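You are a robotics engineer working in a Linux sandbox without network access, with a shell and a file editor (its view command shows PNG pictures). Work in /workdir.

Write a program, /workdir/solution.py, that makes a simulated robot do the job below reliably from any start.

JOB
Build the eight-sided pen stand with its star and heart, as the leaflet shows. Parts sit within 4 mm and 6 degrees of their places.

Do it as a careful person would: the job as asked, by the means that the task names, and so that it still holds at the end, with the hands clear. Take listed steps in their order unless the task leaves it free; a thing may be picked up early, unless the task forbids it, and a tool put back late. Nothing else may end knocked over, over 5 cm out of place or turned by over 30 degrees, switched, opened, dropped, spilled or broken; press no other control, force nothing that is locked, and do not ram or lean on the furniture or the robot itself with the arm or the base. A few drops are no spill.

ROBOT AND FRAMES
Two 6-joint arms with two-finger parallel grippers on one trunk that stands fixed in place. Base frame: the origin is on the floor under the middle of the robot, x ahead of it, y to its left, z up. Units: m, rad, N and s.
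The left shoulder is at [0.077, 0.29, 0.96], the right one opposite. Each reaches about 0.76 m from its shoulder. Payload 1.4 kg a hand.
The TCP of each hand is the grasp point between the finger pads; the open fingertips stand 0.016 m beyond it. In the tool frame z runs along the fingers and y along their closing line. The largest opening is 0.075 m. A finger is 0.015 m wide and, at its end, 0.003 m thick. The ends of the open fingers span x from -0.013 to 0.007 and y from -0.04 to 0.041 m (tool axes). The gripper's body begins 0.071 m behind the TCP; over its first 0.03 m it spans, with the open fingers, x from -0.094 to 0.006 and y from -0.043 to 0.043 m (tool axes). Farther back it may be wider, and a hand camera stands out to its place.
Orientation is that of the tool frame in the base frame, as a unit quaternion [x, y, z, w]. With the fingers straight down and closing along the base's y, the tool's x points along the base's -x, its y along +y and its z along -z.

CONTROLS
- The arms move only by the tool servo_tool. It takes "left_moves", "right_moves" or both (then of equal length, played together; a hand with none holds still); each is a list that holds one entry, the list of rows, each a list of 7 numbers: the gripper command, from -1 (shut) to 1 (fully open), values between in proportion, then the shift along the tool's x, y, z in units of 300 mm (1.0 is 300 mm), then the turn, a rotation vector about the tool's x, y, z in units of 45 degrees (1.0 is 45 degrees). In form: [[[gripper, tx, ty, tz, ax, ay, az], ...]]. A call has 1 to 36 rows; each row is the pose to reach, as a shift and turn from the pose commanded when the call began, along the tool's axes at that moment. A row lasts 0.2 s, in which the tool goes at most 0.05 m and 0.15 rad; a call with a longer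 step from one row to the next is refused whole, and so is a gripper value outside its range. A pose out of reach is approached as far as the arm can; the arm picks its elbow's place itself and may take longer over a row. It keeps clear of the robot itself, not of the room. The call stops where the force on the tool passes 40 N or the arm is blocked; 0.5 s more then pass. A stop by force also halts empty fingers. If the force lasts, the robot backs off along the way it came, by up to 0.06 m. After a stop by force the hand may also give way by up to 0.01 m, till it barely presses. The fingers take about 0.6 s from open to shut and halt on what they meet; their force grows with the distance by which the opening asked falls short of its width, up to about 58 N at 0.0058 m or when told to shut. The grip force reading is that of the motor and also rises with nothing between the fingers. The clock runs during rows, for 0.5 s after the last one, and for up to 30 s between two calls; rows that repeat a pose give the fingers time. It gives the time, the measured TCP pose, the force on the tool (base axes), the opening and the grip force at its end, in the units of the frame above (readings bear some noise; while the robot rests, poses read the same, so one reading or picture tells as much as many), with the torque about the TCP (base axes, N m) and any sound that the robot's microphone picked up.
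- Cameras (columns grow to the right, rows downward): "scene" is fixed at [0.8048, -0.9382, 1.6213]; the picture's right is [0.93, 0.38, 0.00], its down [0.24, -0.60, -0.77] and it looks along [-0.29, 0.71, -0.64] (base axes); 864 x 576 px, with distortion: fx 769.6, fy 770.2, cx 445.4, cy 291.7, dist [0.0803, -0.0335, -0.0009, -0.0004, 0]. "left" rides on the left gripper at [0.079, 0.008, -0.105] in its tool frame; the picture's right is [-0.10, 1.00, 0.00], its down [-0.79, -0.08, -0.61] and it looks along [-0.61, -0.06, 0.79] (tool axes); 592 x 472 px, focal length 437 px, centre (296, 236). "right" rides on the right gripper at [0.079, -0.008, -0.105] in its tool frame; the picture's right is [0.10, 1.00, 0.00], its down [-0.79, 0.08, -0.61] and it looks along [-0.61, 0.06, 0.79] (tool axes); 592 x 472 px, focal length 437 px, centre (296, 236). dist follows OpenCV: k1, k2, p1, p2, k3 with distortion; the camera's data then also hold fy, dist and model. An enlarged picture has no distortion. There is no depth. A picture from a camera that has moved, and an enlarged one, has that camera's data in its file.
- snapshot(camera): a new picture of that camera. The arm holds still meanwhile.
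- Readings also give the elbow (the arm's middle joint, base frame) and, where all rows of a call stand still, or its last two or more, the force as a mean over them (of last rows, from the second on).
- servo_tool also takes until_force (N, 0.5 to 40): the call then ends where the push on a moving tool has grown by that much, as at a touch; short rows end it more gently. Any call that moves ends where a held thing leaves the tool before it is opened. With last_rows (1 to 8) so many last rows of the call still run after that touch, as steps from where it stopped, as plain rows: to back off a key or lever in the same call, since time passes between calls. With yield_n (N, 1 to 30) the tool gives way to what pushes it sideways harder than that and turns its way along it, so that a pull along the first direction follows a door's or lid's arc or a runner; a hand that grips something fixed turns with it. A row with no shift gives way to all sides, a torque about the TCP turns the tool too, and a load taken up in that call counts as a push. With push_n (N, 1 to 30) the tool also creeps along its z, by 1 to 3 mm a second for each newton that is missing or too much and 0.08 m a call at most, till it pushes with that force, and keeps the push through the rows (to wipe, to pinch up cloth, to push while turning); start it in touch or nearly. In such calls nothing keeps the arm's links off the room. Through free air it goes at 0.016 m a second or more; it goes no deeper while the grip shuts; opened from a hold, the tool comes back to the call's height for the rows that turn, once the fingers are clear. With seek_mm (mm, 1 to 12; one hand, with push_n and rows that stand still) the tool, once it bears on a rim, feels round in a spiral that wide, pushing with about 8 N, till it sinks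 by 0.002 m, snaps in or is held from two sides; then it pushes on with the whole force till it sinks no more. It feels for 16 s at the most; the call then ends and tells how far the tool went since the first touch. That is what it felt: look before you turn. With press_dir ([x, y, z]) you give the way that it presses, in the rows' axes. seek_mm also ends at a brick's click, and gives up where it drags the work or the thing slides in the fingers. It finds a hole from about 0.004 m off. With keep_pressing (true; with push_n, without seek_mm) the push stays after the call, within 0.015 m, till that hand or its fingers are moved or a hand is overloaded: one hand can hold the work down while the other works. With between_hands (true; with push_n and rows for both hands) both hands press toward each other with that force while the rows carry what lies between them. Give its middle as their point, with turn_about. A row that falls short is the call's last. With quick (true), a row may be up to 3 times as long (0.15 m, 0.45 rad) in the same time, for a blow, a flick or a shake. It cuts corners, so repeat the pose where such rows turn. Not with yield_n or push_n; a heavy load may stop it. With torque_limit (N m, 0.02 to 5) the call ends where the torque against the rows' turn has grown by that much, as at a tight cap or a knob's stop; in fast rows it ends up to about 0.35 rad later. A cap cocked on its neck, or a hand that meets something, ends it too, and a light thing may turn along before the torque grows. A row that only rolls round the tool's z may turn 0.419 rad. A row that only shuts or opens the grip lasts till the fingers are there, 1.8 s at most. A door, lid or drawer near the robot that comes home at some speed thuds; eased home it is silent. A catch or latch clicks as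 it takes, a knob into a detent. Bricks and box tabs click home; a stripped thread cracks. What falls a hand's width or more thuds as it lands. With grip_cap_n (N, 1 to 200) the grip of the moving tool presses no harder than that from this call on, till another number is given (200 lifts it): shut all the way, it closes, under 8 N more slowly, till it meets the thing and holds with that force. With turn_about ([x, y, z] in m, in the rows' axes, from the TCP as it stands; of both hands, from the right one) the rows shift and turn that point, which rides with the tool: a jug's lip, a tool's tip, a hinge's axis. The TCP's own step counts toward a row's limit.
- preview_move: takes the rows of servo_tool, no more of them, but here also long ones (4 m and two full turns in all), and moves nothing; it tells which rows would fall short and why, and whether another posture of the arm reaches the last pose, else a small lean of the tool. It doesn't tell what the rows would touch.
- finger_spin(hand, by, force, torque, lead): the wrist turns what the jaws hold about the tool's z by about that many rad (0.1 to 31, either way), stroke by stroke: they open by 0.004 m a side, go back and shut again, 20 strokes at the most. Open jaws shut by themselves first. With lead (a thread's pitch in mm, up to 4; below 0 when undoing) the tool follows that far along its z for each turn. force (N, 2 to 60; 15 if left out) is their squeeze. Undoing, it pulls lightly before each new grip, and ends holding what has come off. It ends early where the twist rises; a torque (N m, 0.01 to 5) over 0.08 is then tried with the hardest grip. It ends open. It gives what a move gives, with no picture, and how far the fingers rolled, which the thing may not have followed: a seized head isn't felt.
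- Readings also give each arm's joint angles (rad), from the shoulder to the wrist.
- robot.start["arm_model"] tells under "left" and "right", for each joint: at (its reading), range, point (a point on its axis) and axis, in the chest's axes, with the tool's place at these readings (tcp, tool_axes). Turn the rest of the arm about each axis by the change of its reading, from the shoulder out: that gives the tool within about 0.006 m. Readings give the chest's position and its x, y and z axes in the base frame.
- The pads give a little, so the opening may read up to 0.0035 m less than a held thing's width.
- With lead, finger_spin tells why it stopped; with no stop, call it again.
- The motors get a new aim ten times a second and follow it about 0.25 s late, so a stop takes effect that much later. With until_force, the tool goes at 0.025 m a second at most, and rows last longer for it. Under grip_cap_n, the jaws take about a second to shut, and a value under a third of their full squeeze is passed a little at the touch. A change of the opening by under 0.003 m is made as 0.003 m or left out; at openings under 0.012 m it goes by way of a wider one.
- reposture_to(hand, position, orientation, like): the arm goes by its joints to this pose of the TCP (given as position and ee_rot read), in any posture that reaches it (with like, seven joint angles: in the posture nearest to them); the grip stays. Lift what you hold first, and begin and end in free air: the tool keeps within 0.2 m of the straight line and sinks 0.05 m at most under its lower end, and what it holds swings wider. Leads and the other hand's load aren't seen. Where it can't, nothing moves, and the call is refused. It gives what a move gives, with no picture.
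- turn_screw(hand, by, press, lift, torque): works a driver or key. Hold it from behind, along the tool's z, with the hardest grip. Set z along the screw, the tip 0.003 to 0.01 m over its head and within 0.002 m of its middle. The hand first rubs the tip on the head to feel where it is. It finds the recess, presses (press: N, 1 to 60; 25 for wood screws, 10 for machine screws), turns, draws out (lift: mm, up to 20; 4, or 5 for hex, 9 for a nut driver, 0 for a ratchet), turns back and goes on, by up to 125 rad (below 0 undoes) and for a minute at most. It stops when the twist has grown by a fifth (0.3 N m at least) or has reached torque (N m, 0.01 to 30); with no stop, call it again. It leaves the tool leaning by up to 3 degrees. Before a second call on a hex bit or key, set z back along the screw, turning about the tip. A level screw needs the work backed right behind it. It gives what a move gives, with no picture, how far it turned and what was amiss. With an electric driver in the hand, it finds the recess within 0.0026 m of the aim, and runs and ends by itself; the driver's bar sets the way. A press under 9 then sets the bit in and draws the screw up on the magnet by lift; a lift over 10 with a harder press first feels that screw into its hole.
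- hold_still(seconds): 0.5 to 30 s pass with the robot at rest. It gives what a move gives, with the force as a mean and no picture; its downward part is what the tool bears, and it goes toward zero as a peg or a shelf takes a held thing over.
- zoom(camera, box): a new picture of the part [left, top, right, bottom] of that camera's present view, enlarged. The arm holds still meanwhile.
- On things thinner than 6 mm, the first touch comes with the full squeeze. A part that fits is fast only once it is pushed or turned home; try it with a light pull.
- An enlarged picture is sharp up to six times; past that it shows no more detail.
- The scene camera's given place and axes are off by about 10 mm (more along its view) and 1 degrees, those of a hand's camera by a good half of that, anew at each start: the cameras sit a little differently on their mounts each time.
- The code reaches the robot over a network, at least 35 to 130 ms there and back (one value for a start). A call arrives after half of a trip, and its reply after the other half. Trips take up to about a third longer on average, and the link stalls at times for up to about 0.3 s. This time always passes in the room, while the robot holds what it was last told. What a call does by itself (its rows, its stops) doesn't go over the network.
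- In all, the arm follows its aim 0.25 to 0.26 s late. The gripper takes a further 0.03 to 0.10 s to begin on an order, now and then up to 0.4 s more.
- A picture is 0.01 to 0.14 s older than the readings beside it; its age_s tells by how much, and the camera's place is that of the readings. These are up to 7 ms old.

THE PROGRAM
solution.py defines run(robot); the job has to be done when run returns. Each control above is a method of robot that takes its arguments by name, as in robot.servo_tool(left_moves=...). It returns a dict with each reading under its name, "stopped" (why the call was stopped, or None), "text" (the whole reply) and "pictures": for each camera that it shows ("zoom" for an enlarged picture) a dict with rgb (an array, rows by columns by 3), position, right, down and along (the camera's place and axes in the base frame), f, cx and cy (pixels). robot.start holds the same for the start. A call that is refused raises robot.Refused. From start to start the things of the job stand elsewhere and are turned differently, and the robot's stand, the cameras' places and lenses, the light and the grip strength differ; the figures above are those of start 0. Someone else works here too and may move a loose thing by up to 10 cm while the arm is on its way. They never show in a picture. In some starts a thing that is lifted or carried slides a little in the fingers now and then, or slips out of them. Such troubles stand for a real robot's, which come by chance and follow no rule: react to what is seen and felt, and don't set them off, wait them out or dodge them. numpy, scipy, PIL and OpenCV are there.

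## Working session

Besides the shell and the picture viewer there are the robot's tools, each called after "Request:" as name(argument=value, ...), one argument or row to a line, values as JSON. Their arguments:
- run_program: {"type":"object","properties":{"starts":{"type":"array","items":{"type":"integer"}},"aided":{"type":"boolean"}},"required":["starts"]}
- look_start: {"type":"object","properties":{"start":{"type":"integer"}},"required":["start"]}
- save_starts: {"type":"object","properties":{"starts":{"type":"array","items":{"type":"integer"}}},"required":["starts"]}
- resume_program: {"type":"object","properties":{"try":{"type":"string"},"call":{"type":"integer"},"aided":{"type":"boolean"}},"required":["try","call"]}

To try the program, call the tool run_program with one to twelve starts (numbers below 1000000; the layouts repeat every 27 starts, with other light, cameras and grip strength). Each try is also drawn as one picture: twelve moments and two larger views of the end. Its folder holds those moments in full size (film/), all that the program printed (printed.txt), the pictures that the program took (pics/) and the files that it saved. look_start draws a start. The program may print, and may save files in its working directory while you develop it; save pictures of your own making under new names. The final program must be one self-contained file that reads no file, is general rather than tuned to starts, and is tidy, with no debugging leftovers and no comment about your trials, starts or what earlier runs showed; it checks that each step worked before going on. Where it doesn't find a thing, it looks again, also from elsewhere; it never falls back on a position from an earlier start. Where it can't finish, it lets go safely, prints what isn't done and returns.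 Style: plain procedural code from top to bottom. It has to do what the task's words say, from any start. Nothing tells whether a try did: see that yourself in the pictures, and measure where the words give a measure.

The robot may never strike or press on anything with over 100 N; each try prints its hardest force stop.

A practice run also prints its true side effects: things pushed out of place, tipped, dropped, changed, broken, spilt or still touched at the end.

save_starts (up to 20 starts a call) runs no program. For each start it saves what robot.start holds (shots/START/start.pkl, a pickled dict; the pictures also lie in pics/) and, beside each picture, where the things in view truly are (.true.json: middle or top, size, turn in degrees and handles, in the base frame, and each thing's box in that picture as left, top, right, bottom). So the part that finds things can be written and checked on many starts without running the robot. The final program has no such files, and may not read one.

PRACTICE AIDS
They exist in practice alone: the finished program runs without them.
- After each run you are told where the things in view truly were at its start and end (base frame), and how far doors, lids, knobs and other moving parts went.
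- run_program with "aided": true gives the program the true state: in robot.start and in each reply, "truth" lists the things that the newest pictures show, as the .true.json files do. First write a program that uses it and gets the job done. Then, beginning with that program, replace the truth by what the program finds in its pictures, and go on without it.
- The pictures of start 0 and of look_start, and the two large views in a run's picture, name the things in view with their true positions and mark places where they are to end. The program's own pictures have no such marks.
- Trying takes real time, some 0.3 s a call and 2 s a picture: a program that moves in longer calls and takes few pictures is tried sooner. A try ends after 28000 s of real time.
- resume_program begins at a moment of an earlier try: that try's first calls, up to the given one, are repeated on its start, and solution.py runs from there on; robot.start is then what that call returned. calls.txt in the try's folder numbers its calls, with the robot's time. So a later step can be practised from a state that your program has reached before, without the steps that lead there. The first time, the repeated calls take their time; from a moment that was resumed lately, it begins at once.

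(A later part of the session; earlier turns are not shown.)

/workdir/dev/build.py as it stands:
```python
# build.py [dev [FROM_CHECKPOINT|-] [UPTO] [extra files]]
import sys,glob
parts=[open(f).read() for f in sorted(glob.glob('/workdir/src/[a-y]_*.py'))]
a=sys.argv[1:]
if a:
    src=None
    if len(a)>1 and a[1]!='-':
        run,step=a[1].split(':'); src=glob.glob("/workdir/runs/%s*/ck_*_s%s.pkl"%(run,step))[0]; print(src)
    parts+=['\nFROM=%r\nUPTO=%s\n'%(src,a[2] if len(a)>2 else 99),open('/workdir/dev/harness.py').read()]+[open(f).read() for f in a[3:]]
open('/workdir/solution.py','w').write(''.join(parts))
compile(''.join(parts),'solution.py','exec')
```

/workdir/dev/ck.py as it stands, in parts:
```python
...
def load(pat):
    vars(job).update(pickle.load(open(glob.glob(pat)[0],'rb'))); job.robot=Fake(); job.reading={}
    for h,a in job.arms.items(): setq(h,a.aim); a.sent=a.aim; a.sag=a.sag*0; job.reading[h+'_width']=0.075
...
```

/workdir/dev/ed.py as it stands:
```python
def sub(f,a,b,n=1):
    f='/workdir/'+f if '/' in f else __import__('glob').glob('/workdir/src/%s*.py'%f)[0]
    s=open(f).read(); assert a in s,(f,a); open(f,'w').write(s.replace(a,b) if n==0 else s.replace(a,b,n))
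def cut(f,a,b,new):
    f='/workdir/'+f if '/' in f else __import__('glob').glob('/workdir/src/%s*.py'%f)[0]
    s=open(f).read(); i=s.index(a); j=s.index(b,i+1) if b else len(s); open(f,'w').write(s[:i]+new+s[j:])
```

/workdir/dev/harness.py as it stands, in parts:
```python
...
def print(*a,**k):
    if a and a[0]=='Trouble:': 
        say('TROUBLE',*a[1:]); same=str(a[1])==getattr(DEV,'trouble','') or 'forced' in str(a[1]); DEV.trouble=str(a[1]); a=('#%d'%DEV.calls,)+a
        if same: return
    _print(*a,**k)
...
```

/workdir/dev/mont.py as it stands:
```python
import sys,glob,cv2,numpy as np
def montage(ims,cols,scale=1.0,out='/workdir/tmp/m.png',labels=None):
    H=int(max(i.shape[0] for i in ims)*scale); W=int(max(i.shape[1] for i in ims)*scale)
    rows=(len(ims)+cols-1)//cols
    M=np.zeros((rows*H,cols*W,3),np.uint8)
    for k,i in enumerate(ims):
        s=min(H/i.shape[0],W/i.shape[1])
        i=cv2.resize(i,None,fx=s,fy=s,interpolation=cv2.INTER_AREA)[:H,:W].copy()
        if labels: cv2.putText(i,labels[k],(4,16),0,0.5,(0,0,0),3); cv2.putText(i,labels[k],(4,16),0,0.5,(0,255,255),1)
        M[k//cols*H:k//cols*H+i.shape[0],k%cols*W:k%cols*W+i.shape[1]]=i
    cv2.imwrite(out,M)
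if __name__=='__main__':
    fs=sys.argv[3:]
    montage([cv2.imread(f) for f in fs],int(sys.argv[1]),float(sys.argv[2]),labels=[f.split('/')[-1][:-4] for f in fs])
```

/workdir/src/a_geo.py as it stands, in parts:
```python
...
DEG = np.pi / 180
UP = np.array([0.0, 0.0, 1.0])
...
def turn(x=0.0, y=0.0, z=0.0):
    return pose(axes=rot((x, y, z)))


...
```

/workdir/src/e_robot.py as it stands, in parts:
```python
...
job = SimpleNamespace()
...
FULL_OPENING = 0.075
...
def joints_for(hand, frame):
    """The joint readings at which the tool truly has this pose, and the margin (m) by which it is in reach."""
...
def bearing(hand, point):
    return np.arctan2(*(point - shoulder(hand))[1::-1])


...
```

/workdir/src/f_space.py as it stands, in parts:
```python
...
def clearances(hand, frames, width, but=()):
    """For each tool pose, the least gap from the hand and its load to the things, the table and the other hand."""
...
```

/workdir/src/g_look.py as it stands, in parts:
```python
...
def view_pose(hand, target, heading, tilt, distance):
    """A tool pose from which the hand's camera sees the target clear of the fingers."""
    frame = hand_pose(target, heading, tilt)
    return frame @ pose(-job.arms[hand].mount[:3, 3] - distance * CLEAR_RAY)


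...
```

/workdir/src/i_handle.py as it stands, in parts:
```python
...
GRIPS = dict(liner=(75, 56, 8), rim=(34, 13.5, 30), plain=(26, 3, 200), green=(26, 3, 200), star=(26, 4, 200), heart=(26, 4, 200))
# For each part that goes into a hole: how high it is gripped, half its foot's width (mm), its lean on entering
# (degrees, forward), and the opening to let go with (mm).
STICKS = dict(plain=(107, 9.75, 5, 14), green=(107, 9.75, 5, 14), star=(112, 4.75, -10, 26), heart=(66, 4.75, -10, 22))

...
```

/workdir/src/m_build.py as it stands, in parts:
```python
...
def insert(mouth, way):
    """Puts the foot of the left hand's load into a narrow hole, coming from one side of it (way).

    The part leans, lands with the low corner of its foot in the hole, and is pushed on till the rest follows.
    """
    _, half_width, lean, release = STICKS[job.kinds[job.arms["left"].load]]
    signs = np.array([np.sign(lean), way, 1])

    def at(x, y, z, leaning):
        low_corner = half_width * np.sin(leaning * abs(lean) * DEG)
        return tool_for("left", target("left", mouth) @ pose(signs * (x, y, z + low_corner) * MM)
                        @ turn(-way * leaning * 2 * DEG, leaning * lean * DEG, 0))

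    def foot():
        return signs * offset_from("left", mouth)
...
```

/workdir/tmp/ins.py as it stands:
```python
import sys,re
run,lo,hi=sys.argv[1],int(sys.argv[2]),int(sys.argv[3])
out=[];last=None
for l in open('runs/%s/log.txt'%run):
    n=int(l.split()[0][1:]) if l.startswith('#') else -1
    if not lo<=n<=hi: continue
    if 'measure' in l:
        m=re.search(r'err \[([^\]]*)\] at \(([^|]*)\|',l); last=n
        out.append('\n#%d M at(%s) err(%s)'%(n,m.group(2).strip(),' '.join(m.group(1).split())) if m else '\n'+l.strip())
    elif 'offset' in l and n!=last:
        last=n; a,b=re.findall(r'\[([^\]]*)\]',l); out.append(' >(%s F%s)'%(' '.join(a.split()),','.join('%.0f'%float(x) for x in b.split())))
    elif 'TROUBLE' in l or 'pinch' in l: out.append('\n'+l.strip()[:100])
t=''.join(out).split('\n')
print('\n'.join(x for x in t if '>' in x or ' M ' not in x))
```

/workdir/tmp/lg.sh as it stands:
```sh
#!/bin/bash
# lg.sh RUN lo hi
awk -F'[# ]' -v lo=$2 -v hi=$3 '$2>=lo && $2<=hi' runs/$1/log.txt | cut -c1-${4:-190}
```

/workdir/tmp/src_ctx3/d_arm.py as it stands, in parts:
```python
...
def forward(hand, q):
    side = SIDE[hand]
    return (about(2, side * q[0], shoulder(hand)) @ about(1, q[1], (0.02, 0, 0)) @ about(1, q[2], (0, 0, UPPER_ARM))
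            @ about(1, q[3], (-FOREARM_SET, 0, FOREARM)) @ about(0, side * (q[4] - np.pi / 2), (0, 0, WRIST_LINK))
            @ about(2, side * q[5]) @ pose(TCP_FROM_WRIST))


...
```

```bash
cd /workdir && grep -n "STICKS" src/*.py | cut -c1-170 && cat > tmp/e1.py <<'E'
import sys; sys.path.insert(0,'dev')
from ed import *
sub('i_','''its lean on entering
# (degrees, forward), and the opening to let go with (mm).
STICKS = dict(plain=(107, 9.75, 5, 14), green=(107, 9.75, 5, 14), star=(112, 4.75, -10, 26), heart=(66, 4.75, -10, 22))''',
'''its lean on entering
# (degrees, forward and sideways), and the opening to let go with (mm).
STICKS = dict(plain=(108, 9.75, 5, 4.5, 14), green=(108, 9.75, 5, 4.5, 14), star=(112, 4.75, -10, 2, 26), heart=(66, 4.75, -10, 2, 22))''')
sub('m_','''    The part leans, lands with the low corner of its foot in the hole, and is pushed on till the rest follows.
    """
    _, half_width, lean, release =''','''    The part leans, lands with the low corner of its foot in the hole, and is pushed on till the rest follows.
    It leans to that side as well, so that the fingertips pass the tops of its neighbours.
    """
    _, half_width, lean, side_lean, release =''')
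sub('m_','turn(-way * leaning * 2 * DEG, leaning * lean * DEG, 0)','turn(-way * np.sqrt(leaning) * side_lean * DEG, leaning * lean * DEG, 0)')
E
python3 tmp/e1.py; python3 dev/build.py dev 040_start140:10 11
```

```text
src/i_handle.py:10:STICKS = dict(plain=(107, 9.75, 5, 14), green=(107, 9.75, 5, 14), star=(112, 4.75, -10, 26), heart=(66, 4.75, -10, 22))
src/i_handle.py:66:    return [pad_pose(carry(frame, np.array([3, 0, STICKS[kind][0]]) * MM), yaw_of(frame), tilt * DEG) for tilt in range(35, 71, 5)]
src/i_handle.py:72:    width, lean = GRIPS[kind][0] * MM, STICKS[kind][2] * DEG if kind in STICKS else 0
src/k_fallen.py:72:    for along in np.arange(12, STICKS[job.kinds[name]][0] - 25 * (name not in STAVES), 12) * MM:
src/k_fallen.py:94:    if abs(grip(hand, 0, 30) - 2 * STICKS[job.kinds[name]][1] * MM) > 4 * MM:
src/m_build.py:28:    hand = "left" if job.kinds[name] in STICKS else "right"
src/m_build.py:133:    _, half_width, lean, release = STICKS[job.kinds[job.arms["left"].load]]
/workdir/runs/040_start140/ck_406_s10.pkl
```

Request:
resume_program(
  try="040_start140",
  call=406,
  aided=true,
)

```text
start 140: the program ran to its end; ended at 749 s after 57 calls; force stops 0; side effects: none; picture: runs/042_start140/film.png
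truly, at the start (base frame, m): pen stand base middle [0.626, -0.047, 0.76], turned -36.0 degrees; card liner middle [0.659, -0.221, 0.776], turned 112.0 degrees; eight-sided rim middle [0.532, -0.141, 0.749], turned -144.0 degrees; card star middle [0.505, 0.106, 0.814], turned -46.0 degrees; card heart middle [0.546, 0.062, 0.784], turned -46.0 degrees; plain stave middle [0.372, -0.028, 0.803], turned -46.0 degrees; green stave middle [0.405, 0.004, 0.803], turned -46.0 degrees; plain stave middle [0.443, -0.034, 0.803], turned -46.0 degrees; green stave middle [0.41, -0.066, 0.803], turned -46.0 degrees; plain stave middle [0.476, -0.002, 0.803], turned -46.0 degrees; green stave middle [0.438, 0.037, 0.803], turned -46.0 degrees; plain stave middle [0.471, 0.069, 0.803], turned -46.0 degrees; green stave middle [0.509, 0.03, 0.803], turned -46.0 degrees; stave holder middle [0.455, 0.015, 0.75], turned -46.0 degrees
truly, at the end (base frame, m): pen stand base middle [0.517, -0.123, 0.76], turned 7.0 degrees; card liner middle [0.543, -0.12, 0.806], turned 85.0 degrees; eight-sided rim middle [0.722, -0.163, 0.749], turned -180.0 degrees; card star middle [0.506, 0.109, 0.814], turned -46.0 degrees; card heart middle [0.544, 0.063, 0.784], turned -46.0 degrees; plain stave middle [0.546, -0.154, 0.811], turned -173.0 degrees; green stave middle [0.562, -0.096, 0.811], turned -38.0 degrees; plain stave middle [0.576, -0.116, 0.811], turned -83.0 degrees; green stave middle [0.569, -0.141, 0.811], turned -128.0 degrees; plain stave middle [0.509, -0.124, 0.811], turned -83.0 degrees; green stave middle [0.523, -0.145, 0.811], turned -38.0 degrees; plain stave middle [0.538, -0.087, 0.811], turned -173.0 degrees; green stave middle [0.516, -0.099, 0.811], turned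 -128.0 degrees; stave holder middle [0.452, 0.017, 0.75], turned -46.0 degrees
#463 FINAL 9 parts; off: ['plst r34 a-92 z14 t3', 'plst r33 a-0 z14 t3', 'grst r34 a-46 z14 t3', 'plst r34 a-180 z14 t3', 'plst r33 a91 z14 t3', 'grst r34 a135 z14 t3']
#463 end 504s
```

```bash
cd /workdir; ls runs | tail -2; python3 tmp/ins.py 042_start140 406 470; tmp/lg.sh 042_start140 450 470 | tail -8; grep TRUTH runs/040_start140/log.txt | sed -n '10,11p'
```

```text
041_start146
042_start140

#414   pinch stave 6  tilt 55 off -11 width 0.0032 (1.4 0.7 -0.2 | -0.2 0.1 -0.1)
#423 M at(-5.3 0.8 4.7) err(0.9 0.1 -1.8) >(-3.3 0.3 -0.1 F-0,-0,1) >(1.6 -0. -0.8 F-6,5,0) >(1.1 -0.3 -1.4 F2,-4,1)
#437 M at(-3.7 1.3 10.6) err(0.6 -0.2 -0.8) >(-3.7 -1. 1. F1,1,0) >(1.3 1. -0.9 F-3,4,0) >(-0.2 1.4 -6.9 F3,-3,-0) >(1.4 0.9 -12.2 F2,-3,1)
#455   measure  [93.  96.6 85. ] change (-0.1 -0.1 0.0 | 0.0 0.0 -0.0) err [ 0.6  0.4 -1.4] at (0.6 0.9 -13.4 | 0.4 -0.1 -0.1)
#455     offset [0.6 0.9 2.6] F [ 1.  -0.9  3.1]
#459   confirm stave 6 [92.8 96.  94.6] (0.3 0.1 0.3 | -0.2 0.1 -0.2) err [ 0.5  0.4 -0.7]
#459 TRUTH cali r0 a-48 z30 t0, plst r34 a-92 z14 t3, grst r31 a44 z14 t0, plst r33 a-0 z14 t3, grst r34 a-46 z14 t3, plst r34 a-180 z14 t3, grst r32 a-135 z14 t0, plst r33 a91 z14 t3, grst 
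#459 REGROUP
#463 TRUTH cali r0 a-48 z30 t0, plst r34 a-92 z14 t3, grst r31 a44 z14 t0, plst r33 a-0 z14 t3, grst r34 a-46 z14 t3, plst r34 a-180 z14 t3, grst r32 a-135 z14 t0, plst r33 a91 z14 t3, grst 
#463 FINAL 9 parts; off: ['plst r34 a-92 z14 t3', 'plst r33 a-0 z14 t3', 'grst r34 a-46 z14 t3', 'plst r34 a-180 z14 t3', 'plst r33 a91 z14 t3', 'grst r34 a135 z14 t3']
#463 end 504s
#406 TRUTH cali r0 a-48 z30 t0, plst r33 a-91 z14 t3, grst r31 a44 z14 t0, plst r33 a-0 z14 t3, grst r34 a-46 z14 t3, plst r34 a-180 z14 t3, plst r34 a91 z14 t3, grst r34 a135 z14 t3
#613 TRUTH cali r1 a28 z30 t0, plst r31 a-89 z14 t0, grst r31 a45 z14 t0, plst r34 a1 z14 t3, grst r33 a-45 z14 t3, plst r34 a178 z14 t3, grst r31 a-135 z14 t0, plst r34 a89 z14 t3, grst r34 a135 z14 t3
```

```bash
cd /workdir && cat src/h_start.py; tmp/lg.sh 040_start144 0 66 | head -60
```

```text
# ---------------------------------------------------------------- getting ready

STAVES = [f"stave {k}" for k in range(8)]


def begin(robot):
    job.robot, job.reading = robot, robot.start
    job.arms, job.lenses, job.poses, job.kinds, job.stands_in, job.holds = {}, {}, {}, {}, {}, {}
    job.fitted, job.misses = set(), []
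    job.focus = np.array([0.55, -0.1, TABLE])
    for camera in ("scene", "left", "right"):
        picture = robot.start["pictures"][camera]
        white = white_of(picture["rgb"])
        view = make_view(picture, white)
        job.lenses[camera] = dict(white=white, f=view["f"], centre=view["centre"], size=view["size"])
        if camera == "scene":
            job.scene_camera = view["camera"]
        else:
            job.arms[camera] = SimpleNamespace(
                aim=joints(camera), sent=joints(camera), grip=1.0, sag=np.zeros(6), errors=np.zeros(len(ERROR_SPREAD)),
                load=None, hold=None, mount=inv(read_tool(camera)) @ view["camera"], sightings=[], tips=None)


def park(hand):
    """Draws a hand back, out of the other's way, with its camera on the place of the work."""
    arm = job.arms[hand]
    spot = shoulder(hand) + 0.26 * turn(z=-18 * DEG)[:3, 0] + 0.04 * UP
    goal = hand_pose(spot, np.arctan2(*(job.focus - spot)[1::-1]), 15 * DEG)
    if gap_between(tool_at(hand, arm.aim), goal)[0] > 0.02:
        travel(hand, goal)
    if not arm.load and opening(hand) < 0.07:
        grip(hand, FULL_OPENING)


def find_holder():
    """Finds the holder, and by it corrects the scene camera and tells the plain staves from the green ones."""
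    names = ["holder", "star", "heart"] + STAVES
    for name, (kind, frame) in zip(names, full_holder(shift(z=TABLE))):
        job.kinds[name], job.poses[name] = kind, frame
    job.stands_in = {name: "holder" for name in names[1:]}
    if not find("holder", [0.02, 0.02, 0.01, 1 * DEG, 1 * DEG, 10 * DEG]):
        raise Stuck("the holder is not to be seen")
    seen = job.poses["holder"]
    levelling = about(2, yaw_of(seen), (*seen[:2, 3], TABLE)) @ inv(seen)
    job.scene_camera = levelling @ job.scene_camera
    displace(names, levelling)
    view = look("scene", points_of(things_of(names)), 0.01)
    aim_camera(view, things_of(names), [], 0.015)
    job.scene_camera = view["camera"]
    upper_half = np.outer(np.arange(70, 110, 4) * MM, UP)
    greenness = [np.mean(classes_at(view, project(view, carry(job.poses[name], upper_half))) == GREEN) for name in STAVES]
    for rank, k in enumerate(np.argsort(greenness)):
        job.kinds[STAVES[k]] = "plain" if rank < 4 else "green"


def survey():
    job.poses.clear()
    park("right")
    park("left")
    find_holder()
    for name in ("liner", "base", "rim"):
        job.kinds[name], job.poses[name] = name, shift(z=TABLE)
        if not find(name):
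            raise Stuck(f"the {name} is not to be seen")
    job.room = map_table(look("scene"), things_of(standing()))
    choose_work_place()
    for hand in ("left", "right"):
        learn_arm(hand, ["holder", "base", "liner"] + group_of("holder")[1:])
        park(hand)
#0 ===== 0 the parts are found 1s
#4   refit holder True 0.97 (1.5 1.8 2.4 | 0.8 0.2 0.5)
#4   find holder True
#7   refit liner True 1.00 (0.6 0.6 -0.0 | 0.0 0.0 -2.2)
#7   find liner True
#9   refit base True 0.96 (-2.0 -1.5 -0.0 | -0.0 0.0 -5.3)
#9   find base True
#11   refit rim True 0.96 (-0.2 -1.5 -0.0 | -0.0 0.0 2.3)
#11   find rim True
#14   sight True 0.90
#16   sight True 0.84
#18   sight True 0.88
#20   sight True 0.90
#22   sight True 0.93
#24   sight True 0.91
#27   sight True 0.88
#29   sight True 0.90
#29 TROUBLE the right camera does not make out the parts
#29 REGROUP
#33   refit holder True 0.97 (-1.4 -2.6 -0.0 | -0.0 -0.0 0.5)
#33   find holder True
#36   refit liner True 1.00 (0.8 -1.0 -0.0 | 0.0 0.0 -1.9)
#36   find liner True
#38   refit base True 0.96 (-2.2 0.1 -0.0 | -0.0 0.0 -5.3)
#38   find base True
#40   refit rim True 0.98 (-0.2 -1.5 -0.0 | -0.0 0.0 2.3)
#40   find rim True
#43   sight True 0.91
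#45   sight True 0.87
#47   sight True 0.91
#49   sight True 0.94
#51   sight True 0.92
#53   sight True 0.90
#56   sight True 0.79
#58   sight True 0.91
#60   sight True 0.86
#61 TRUTH 
#61 ===== 1 the base is in reach 187s
#62   refit base True 0.96 (0.0 0.1 -0.0 | -0.0 0.0 -0.0)
#63   refit base True 0.96 (-0.0 -0.0 -0.0 | -0.0 0.0 0.0)
#64   refit liner True 1.00 (-0.1 -0.0 -0.0 | 0.0 0.0 5.4)
#65   refit rim True 0.96 (0.0 0.0 -0.0 | -0.0 0.0 -0.0)
#65 ASIDE liner
#66   refit liner True 1.00 (0.1 -0.0 -0.0 | 0.0 0.0 -4.3)
```

```bash
cd /workdir && tmp/lg.sh 040_start145 450 560 | grep -v "offset\|refit" | cut -c1-175; echo; tmp/lg.sh 040_start144 520 600 | grep -v "offset\|refit" | cut -c1-175
```

```text
#457   pinch star  tilt 35 off -37 width 0.0044 (1.3 0.6 1.3 | -0.0 0.0 0.1)
#462   measure  [89.9 92.8 95.6] change (-6.2 -1.5 -3.5 | -0.3 -5.1 -0.1) err [ 0.   0.7 -1.9] at (-2.5 -23.8 17.0 | 1.6 -15.1 -0.3)
#466   measure  [87.5 92.3 95.2] change (0.3 -0.0 -0.3 | 0.1 0.1 -0.0) err [-0.   0.4 -1.2] at (3.4 -0.5 9.3 | 1.8 -9.9 0.3)
#469   measure  [88.9 93.6 94.8] change (1.9 1.4 0.0 | 0.0 -0.0 -0.0) err [-0.3  0.  -1.2] at (3.8 -0.1 9.2 | 1.7 -10.1 -0.3)
#477   measure  [89.3 93.3 93.8] change (-0.6 -0.8 0.5 | 0.0 0.1 0.0) err [ 0.6  0.5 -2. ] at (-0.1 1.5 -14.6 | 0.4 -0.2 0.1)
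#480   confirm star [88.2 91.8 90.2] (0.1 -0.6 -0.4 | 2.1 -2.1 -0.1) err [ 0.8 -0.2 -1.9]
#483   measure  [90.2 89.3 94.8] change (0.3 -0.2 -1.7 | 0.1 -1.9 -0.2) err [ 1.   0.6 -2.1] at (0.4 1.4 -16.6 | 0.5 -2.1 -0.1)
#485   measure  [88.3 90.9 93.9] change (0.1 -0.0 0.1 | -0.0 -0.1 -0.0) err [ 0.9  0.5 -2.1] at (0.5 1.3 -16.6 | 0.5 -2.2 -0.2)
#488   measure  [89.7 91.7 94.2] change (0.2 -0.1 -0.1 | 0.0 -0.1 -0.0) err [ 0.6  0.4 -1.7] at (-0.1 1.0 -16.3 | 0.1 -0.1 -0.1)
#491   confirm star [89.  90.8 88.7] (-0.2 -0.4 -0.3 | 1.3 4.0 -0.2) err [ 0.7 -0.9 -1.8]
#494   measure  [89.1 90.6 90.5] change (0.2 -2.3 1.0 | -0.3 3.8 -0.3) err [-0.4 -1.5 -1.3] at (-0.7 -0.8 -15.7 | -0.1 4.0 -0.3)
#496   measure  [89.9 92.7 91.4] change (-0.1 -0.0 0.1 | 0.0 0.2 0.0) err [-0.2 -1.5 -1.2] at (-0.8 -0.8 -15.6 | -0.1 4.2 -0.3)
#499   measure  [89.9 92.9 93.2] change (1.6 1.8 -0.8 | 0.0 0.0 -0.0) err [ 0.3 -1.5 -1.1] at (0.1 -1.0 -15.7 | -0.5 0.4 -0.4)
#503   confirm star [89.1 91.  94.6] (0.2 0.3 -0.6 | -0.2 -3.7 0.1) err [ 0.8 -0.4 -2.2]
#503 TROUBLE the star part sits crooked
#503 REGROUP
#542   fallen star False [470.2   1.1 821.3] [-6.3 -1.7 99.8] up -0.00 ([0.466, -0.001, 0.823], 19.0, 4)
#550   pinch star  tilt 35 off 55 width 0.0047 (2.0 -0.5 2.0 | 0.3 -0.3 0.3)
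#555   measure  [90.2 94.6 92.4] change (-3.1 -2.9 0.2 | -0.2 -3.4 -0.1) err [-0.4 -0.6  0. ] at (0.9 -27.2 20.3 | 1.5 -13.8 -0.1)
#559   measure  [90.2 92.9 92.7] change (0.9 1.3 -0.9 | -0.0 -0.1 -0.0) err [-0.2  0.7 -1.1] at (4.5 1.5 7.4 | 1.7 -10.4 0.2)

#521   measure  [91.2 91.6 91.4] change (0.7 -0.2 0.1 | -0.0 0.1 -0.0) err [ 0.   0.5 -1.5] at (4.1 1.8 7.0 | 2.0 -9.8 0.1)
#524   measure  [92.7 90.8 91.3] change (2.0 1.2 -0.4 | 0.0 -0.0 -0.0) err [ 0.6 -0.3 -1.1] at (6.0 0.6 9.5 | 1.9 -10.2 -0.0)
#527   measure  [91.2 90.6 93.2] change (0.6 0.4 -0.2 | -0.0 -0.1 -0.0) err [-0.1  0.2 -1.6] at (3.4 2.0 9.9 | 2.2 -10.0 -0.2)
#533   measure  [90.  90.4 90.4] change (-1.9 -1.3 1.6 | -0.0 0.2 0.0) err [ 0.7  0.8 -2.1] at (-0.5 0.7 -13.7 | 0.2 0.1 0.0)
#536   measure  [91.7 91.6 94.7] change (-0.2 0.2 -0.0 | 0.0 0.0 0.0) err [ 0.6  1.2 -1.4] at (0.3 0.6 -16.0 | 0.1 0.1 0.1)
#539   confirm star [91.5 91.5 87.4] (0.0 -0.8 -0.2 | 2.3 0.1 -0.0) err [ 0.1 -0.5 -0.7]
#542   measure  [91.8 92.1 90.7] change (-0.0 0.1 -0.3 | 0.2 -0.1 0.2) err [ 0.4  1.3 -1.1] at (0.0 0.9 -16.7 | 0.3 0.2 0.3)
#544   measure  [91.7 90.1 93.7] change (0.1 0.1 0.0 | 0.0 -0.1 0.0) err [ 0.5  1.3 -1. ] at (0.1 0.9 -16.6 | 0.3 0.1 0.3)
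#547   confirm star [91.2 91.9 86.8] (0.0 -0.7 -0.3 | 2.3 0.1 -0.1) err [-0.  -0.4 -0.7]
#550   measure  [90.9 88.9 92.8] change (0.0 0.3 -0.3 | 0.1 -0.1 -0.1) err [ 0.9  0.2 -1.2] at (0.1 1.3 -16.8 | 0.4 0.0 0.2)
#552   measure  [92.6 89.2 93.7] change (0.0 0.2 -0.1 | -0.0 0.0 -0.0) err [ 0.   0.7 -1.3] at (0.2 1.4 -16.9 | 0.4 0.0 0.2)
#556   confirm star [90.8 89.9 97.2] (-0.2 -0.5 0.3 | 2.7 2.6 -0.3) err [ 0.6 -1.  -1.2]
#556 TROUBLE the star part sits crooked
#556 REGROUP
```

```bash
cd /workdir && cat > tmp/views.py <<'E'
exec(open('dev/lib.py').read())
def setq(hand,q):
    T=forward(hand,q); job.reading[hand+'_position']=T[:3,3]; job.reading[hand+'_ee_rot']=Rotation.from_matrix(T[:3,:3]).as_quat(); job.reading[hand+'_width']=0.075
for f in sorted(glob.glob('runs/040_*/ck_*_s1.pkl')+glob.glob('runs/033_*/ck_*_s1.pkl')):
    vars(job).update(pickle.load(open(f,'rb'))); job.reading={}
    for h in('left','right'): setq(h,job.arms[h].aim)
    out=[]
    for mores in((0,10,-10,20,-20),(0,10,-10,20,-20,30,40)):
      for hand in('left','right'):
        target=np.mean([job.poses[n][:3,3] for n in('holder','base')],0)+0.04*UP; c=0
        for swing,tilt,distance in ((0, 10, 0.33), (50, 15, 0.33), (25, 30, 0.36), (-25, 25, 0.36), (-55, 5, 0.33), (0, 25, 0.31)):
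            goals=[view_pose(hand,target,bearing(hand,target)+swing*DEG,(tilt+more)*DEG,distance) for more in mores]
            c+=any(joints_for(hand,g)[1]>0.01 and clearances(hand,[g],FULL_OPENING)[0]>0.045 for g in goals)
        out.append(c)
    print(f.split('/')[1][4:],out,end='; ')
E
python3 tmp/views.py
```

```text
start44 [6, 4, 6, 4]; start45 [5, 5, 5, 5]; start46 [6, 5, 6, 5]; start54 [6, 5, 6, 5]; start55 [6, 4, 6, 4]; start56 [6, 4, 6, 5]; start57 [6, 4, 6, 5]; start58 [5, 5, 5, 5]; start59 [4, 5, 4, 5]; start60 [5, 5, 6, 5]; start63 [6, 3, 6, 5]; start66 [6, 6, 6, 6]; start135 [6, 5, 6, 5]; start136 [6, 4, 6, 5]; start137 [6, 4, 6, 4]; start138 [6, 5, 6, 5]; start139 [5, 4, 5, 5]; start140 [5, 5, 5, 5]; start141 [5, 5, 6, 5]; start142 [6, 5, 6, 5]; start143 [6, 5, 6, 5]; start144 [6, 3, 6, 5]; start145 [6, 4, 6, 5]; start146 [5, 5, 5, 5]; 
```

```bash
cd /workdir && grep -n "for more in" src/*.py && wc -l src/*.py && cat dev/build.py
```

```text
src/f_space.py:79:    choices = [pose(height * UP + inward * (back + more)) @ frame for more in np.arange(0, 0.2, 0.01)]
src/g_look.py:94:        goals = [view_pose(hand, target, bearing(hand, target) + swing * DEG, (tilt + more) * DEG, distance) for more in (0, 10, -10, 20, -20)]
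   70 src/a_geo.py
  100 src/b_shapes.py
  269 src/c_vision.py
   60 src/d_arm.py
  158 src/e_robot.py
  106 src/f_space.py
  154 src/g_look.py
   28 src/g_room.py
   71 src/h_start.py
  168 src/i_handle.py
  177 src/j_base.py
  197 src/k_fallen.py
  253 src/m_build.py
    9 src/y_run.py
 1820 total
# build.py [dev [FROM_CHECKPOINT|-] [UPTO] [extra files]]
import sys,glob
parts=[open(f).read() for f in sorted(glob.glob('/workdir/src/[a-y]_*.py'))]
a=sys.argv[1:]
if a:
    src=None
    if len(a)>1 and a[1]!='-':
        run,step=a[1].split(':'); src=glob.glob("/workdir/runs/%s*/ck_*_s%s.pkl"%(run,step))[0]; print(src)
    parts+=['\nFROM=%r\nUPTO=%s\n'%(src,a[2] if len(a)>2 else 99),open('/workdir/dev/harness.py').read()]+[open(f).read() for f in a[3:]]
open('/workdir/solution.py','w').write(''.join(parts))
compile(''.join(parts),'solution.py','exec')
```

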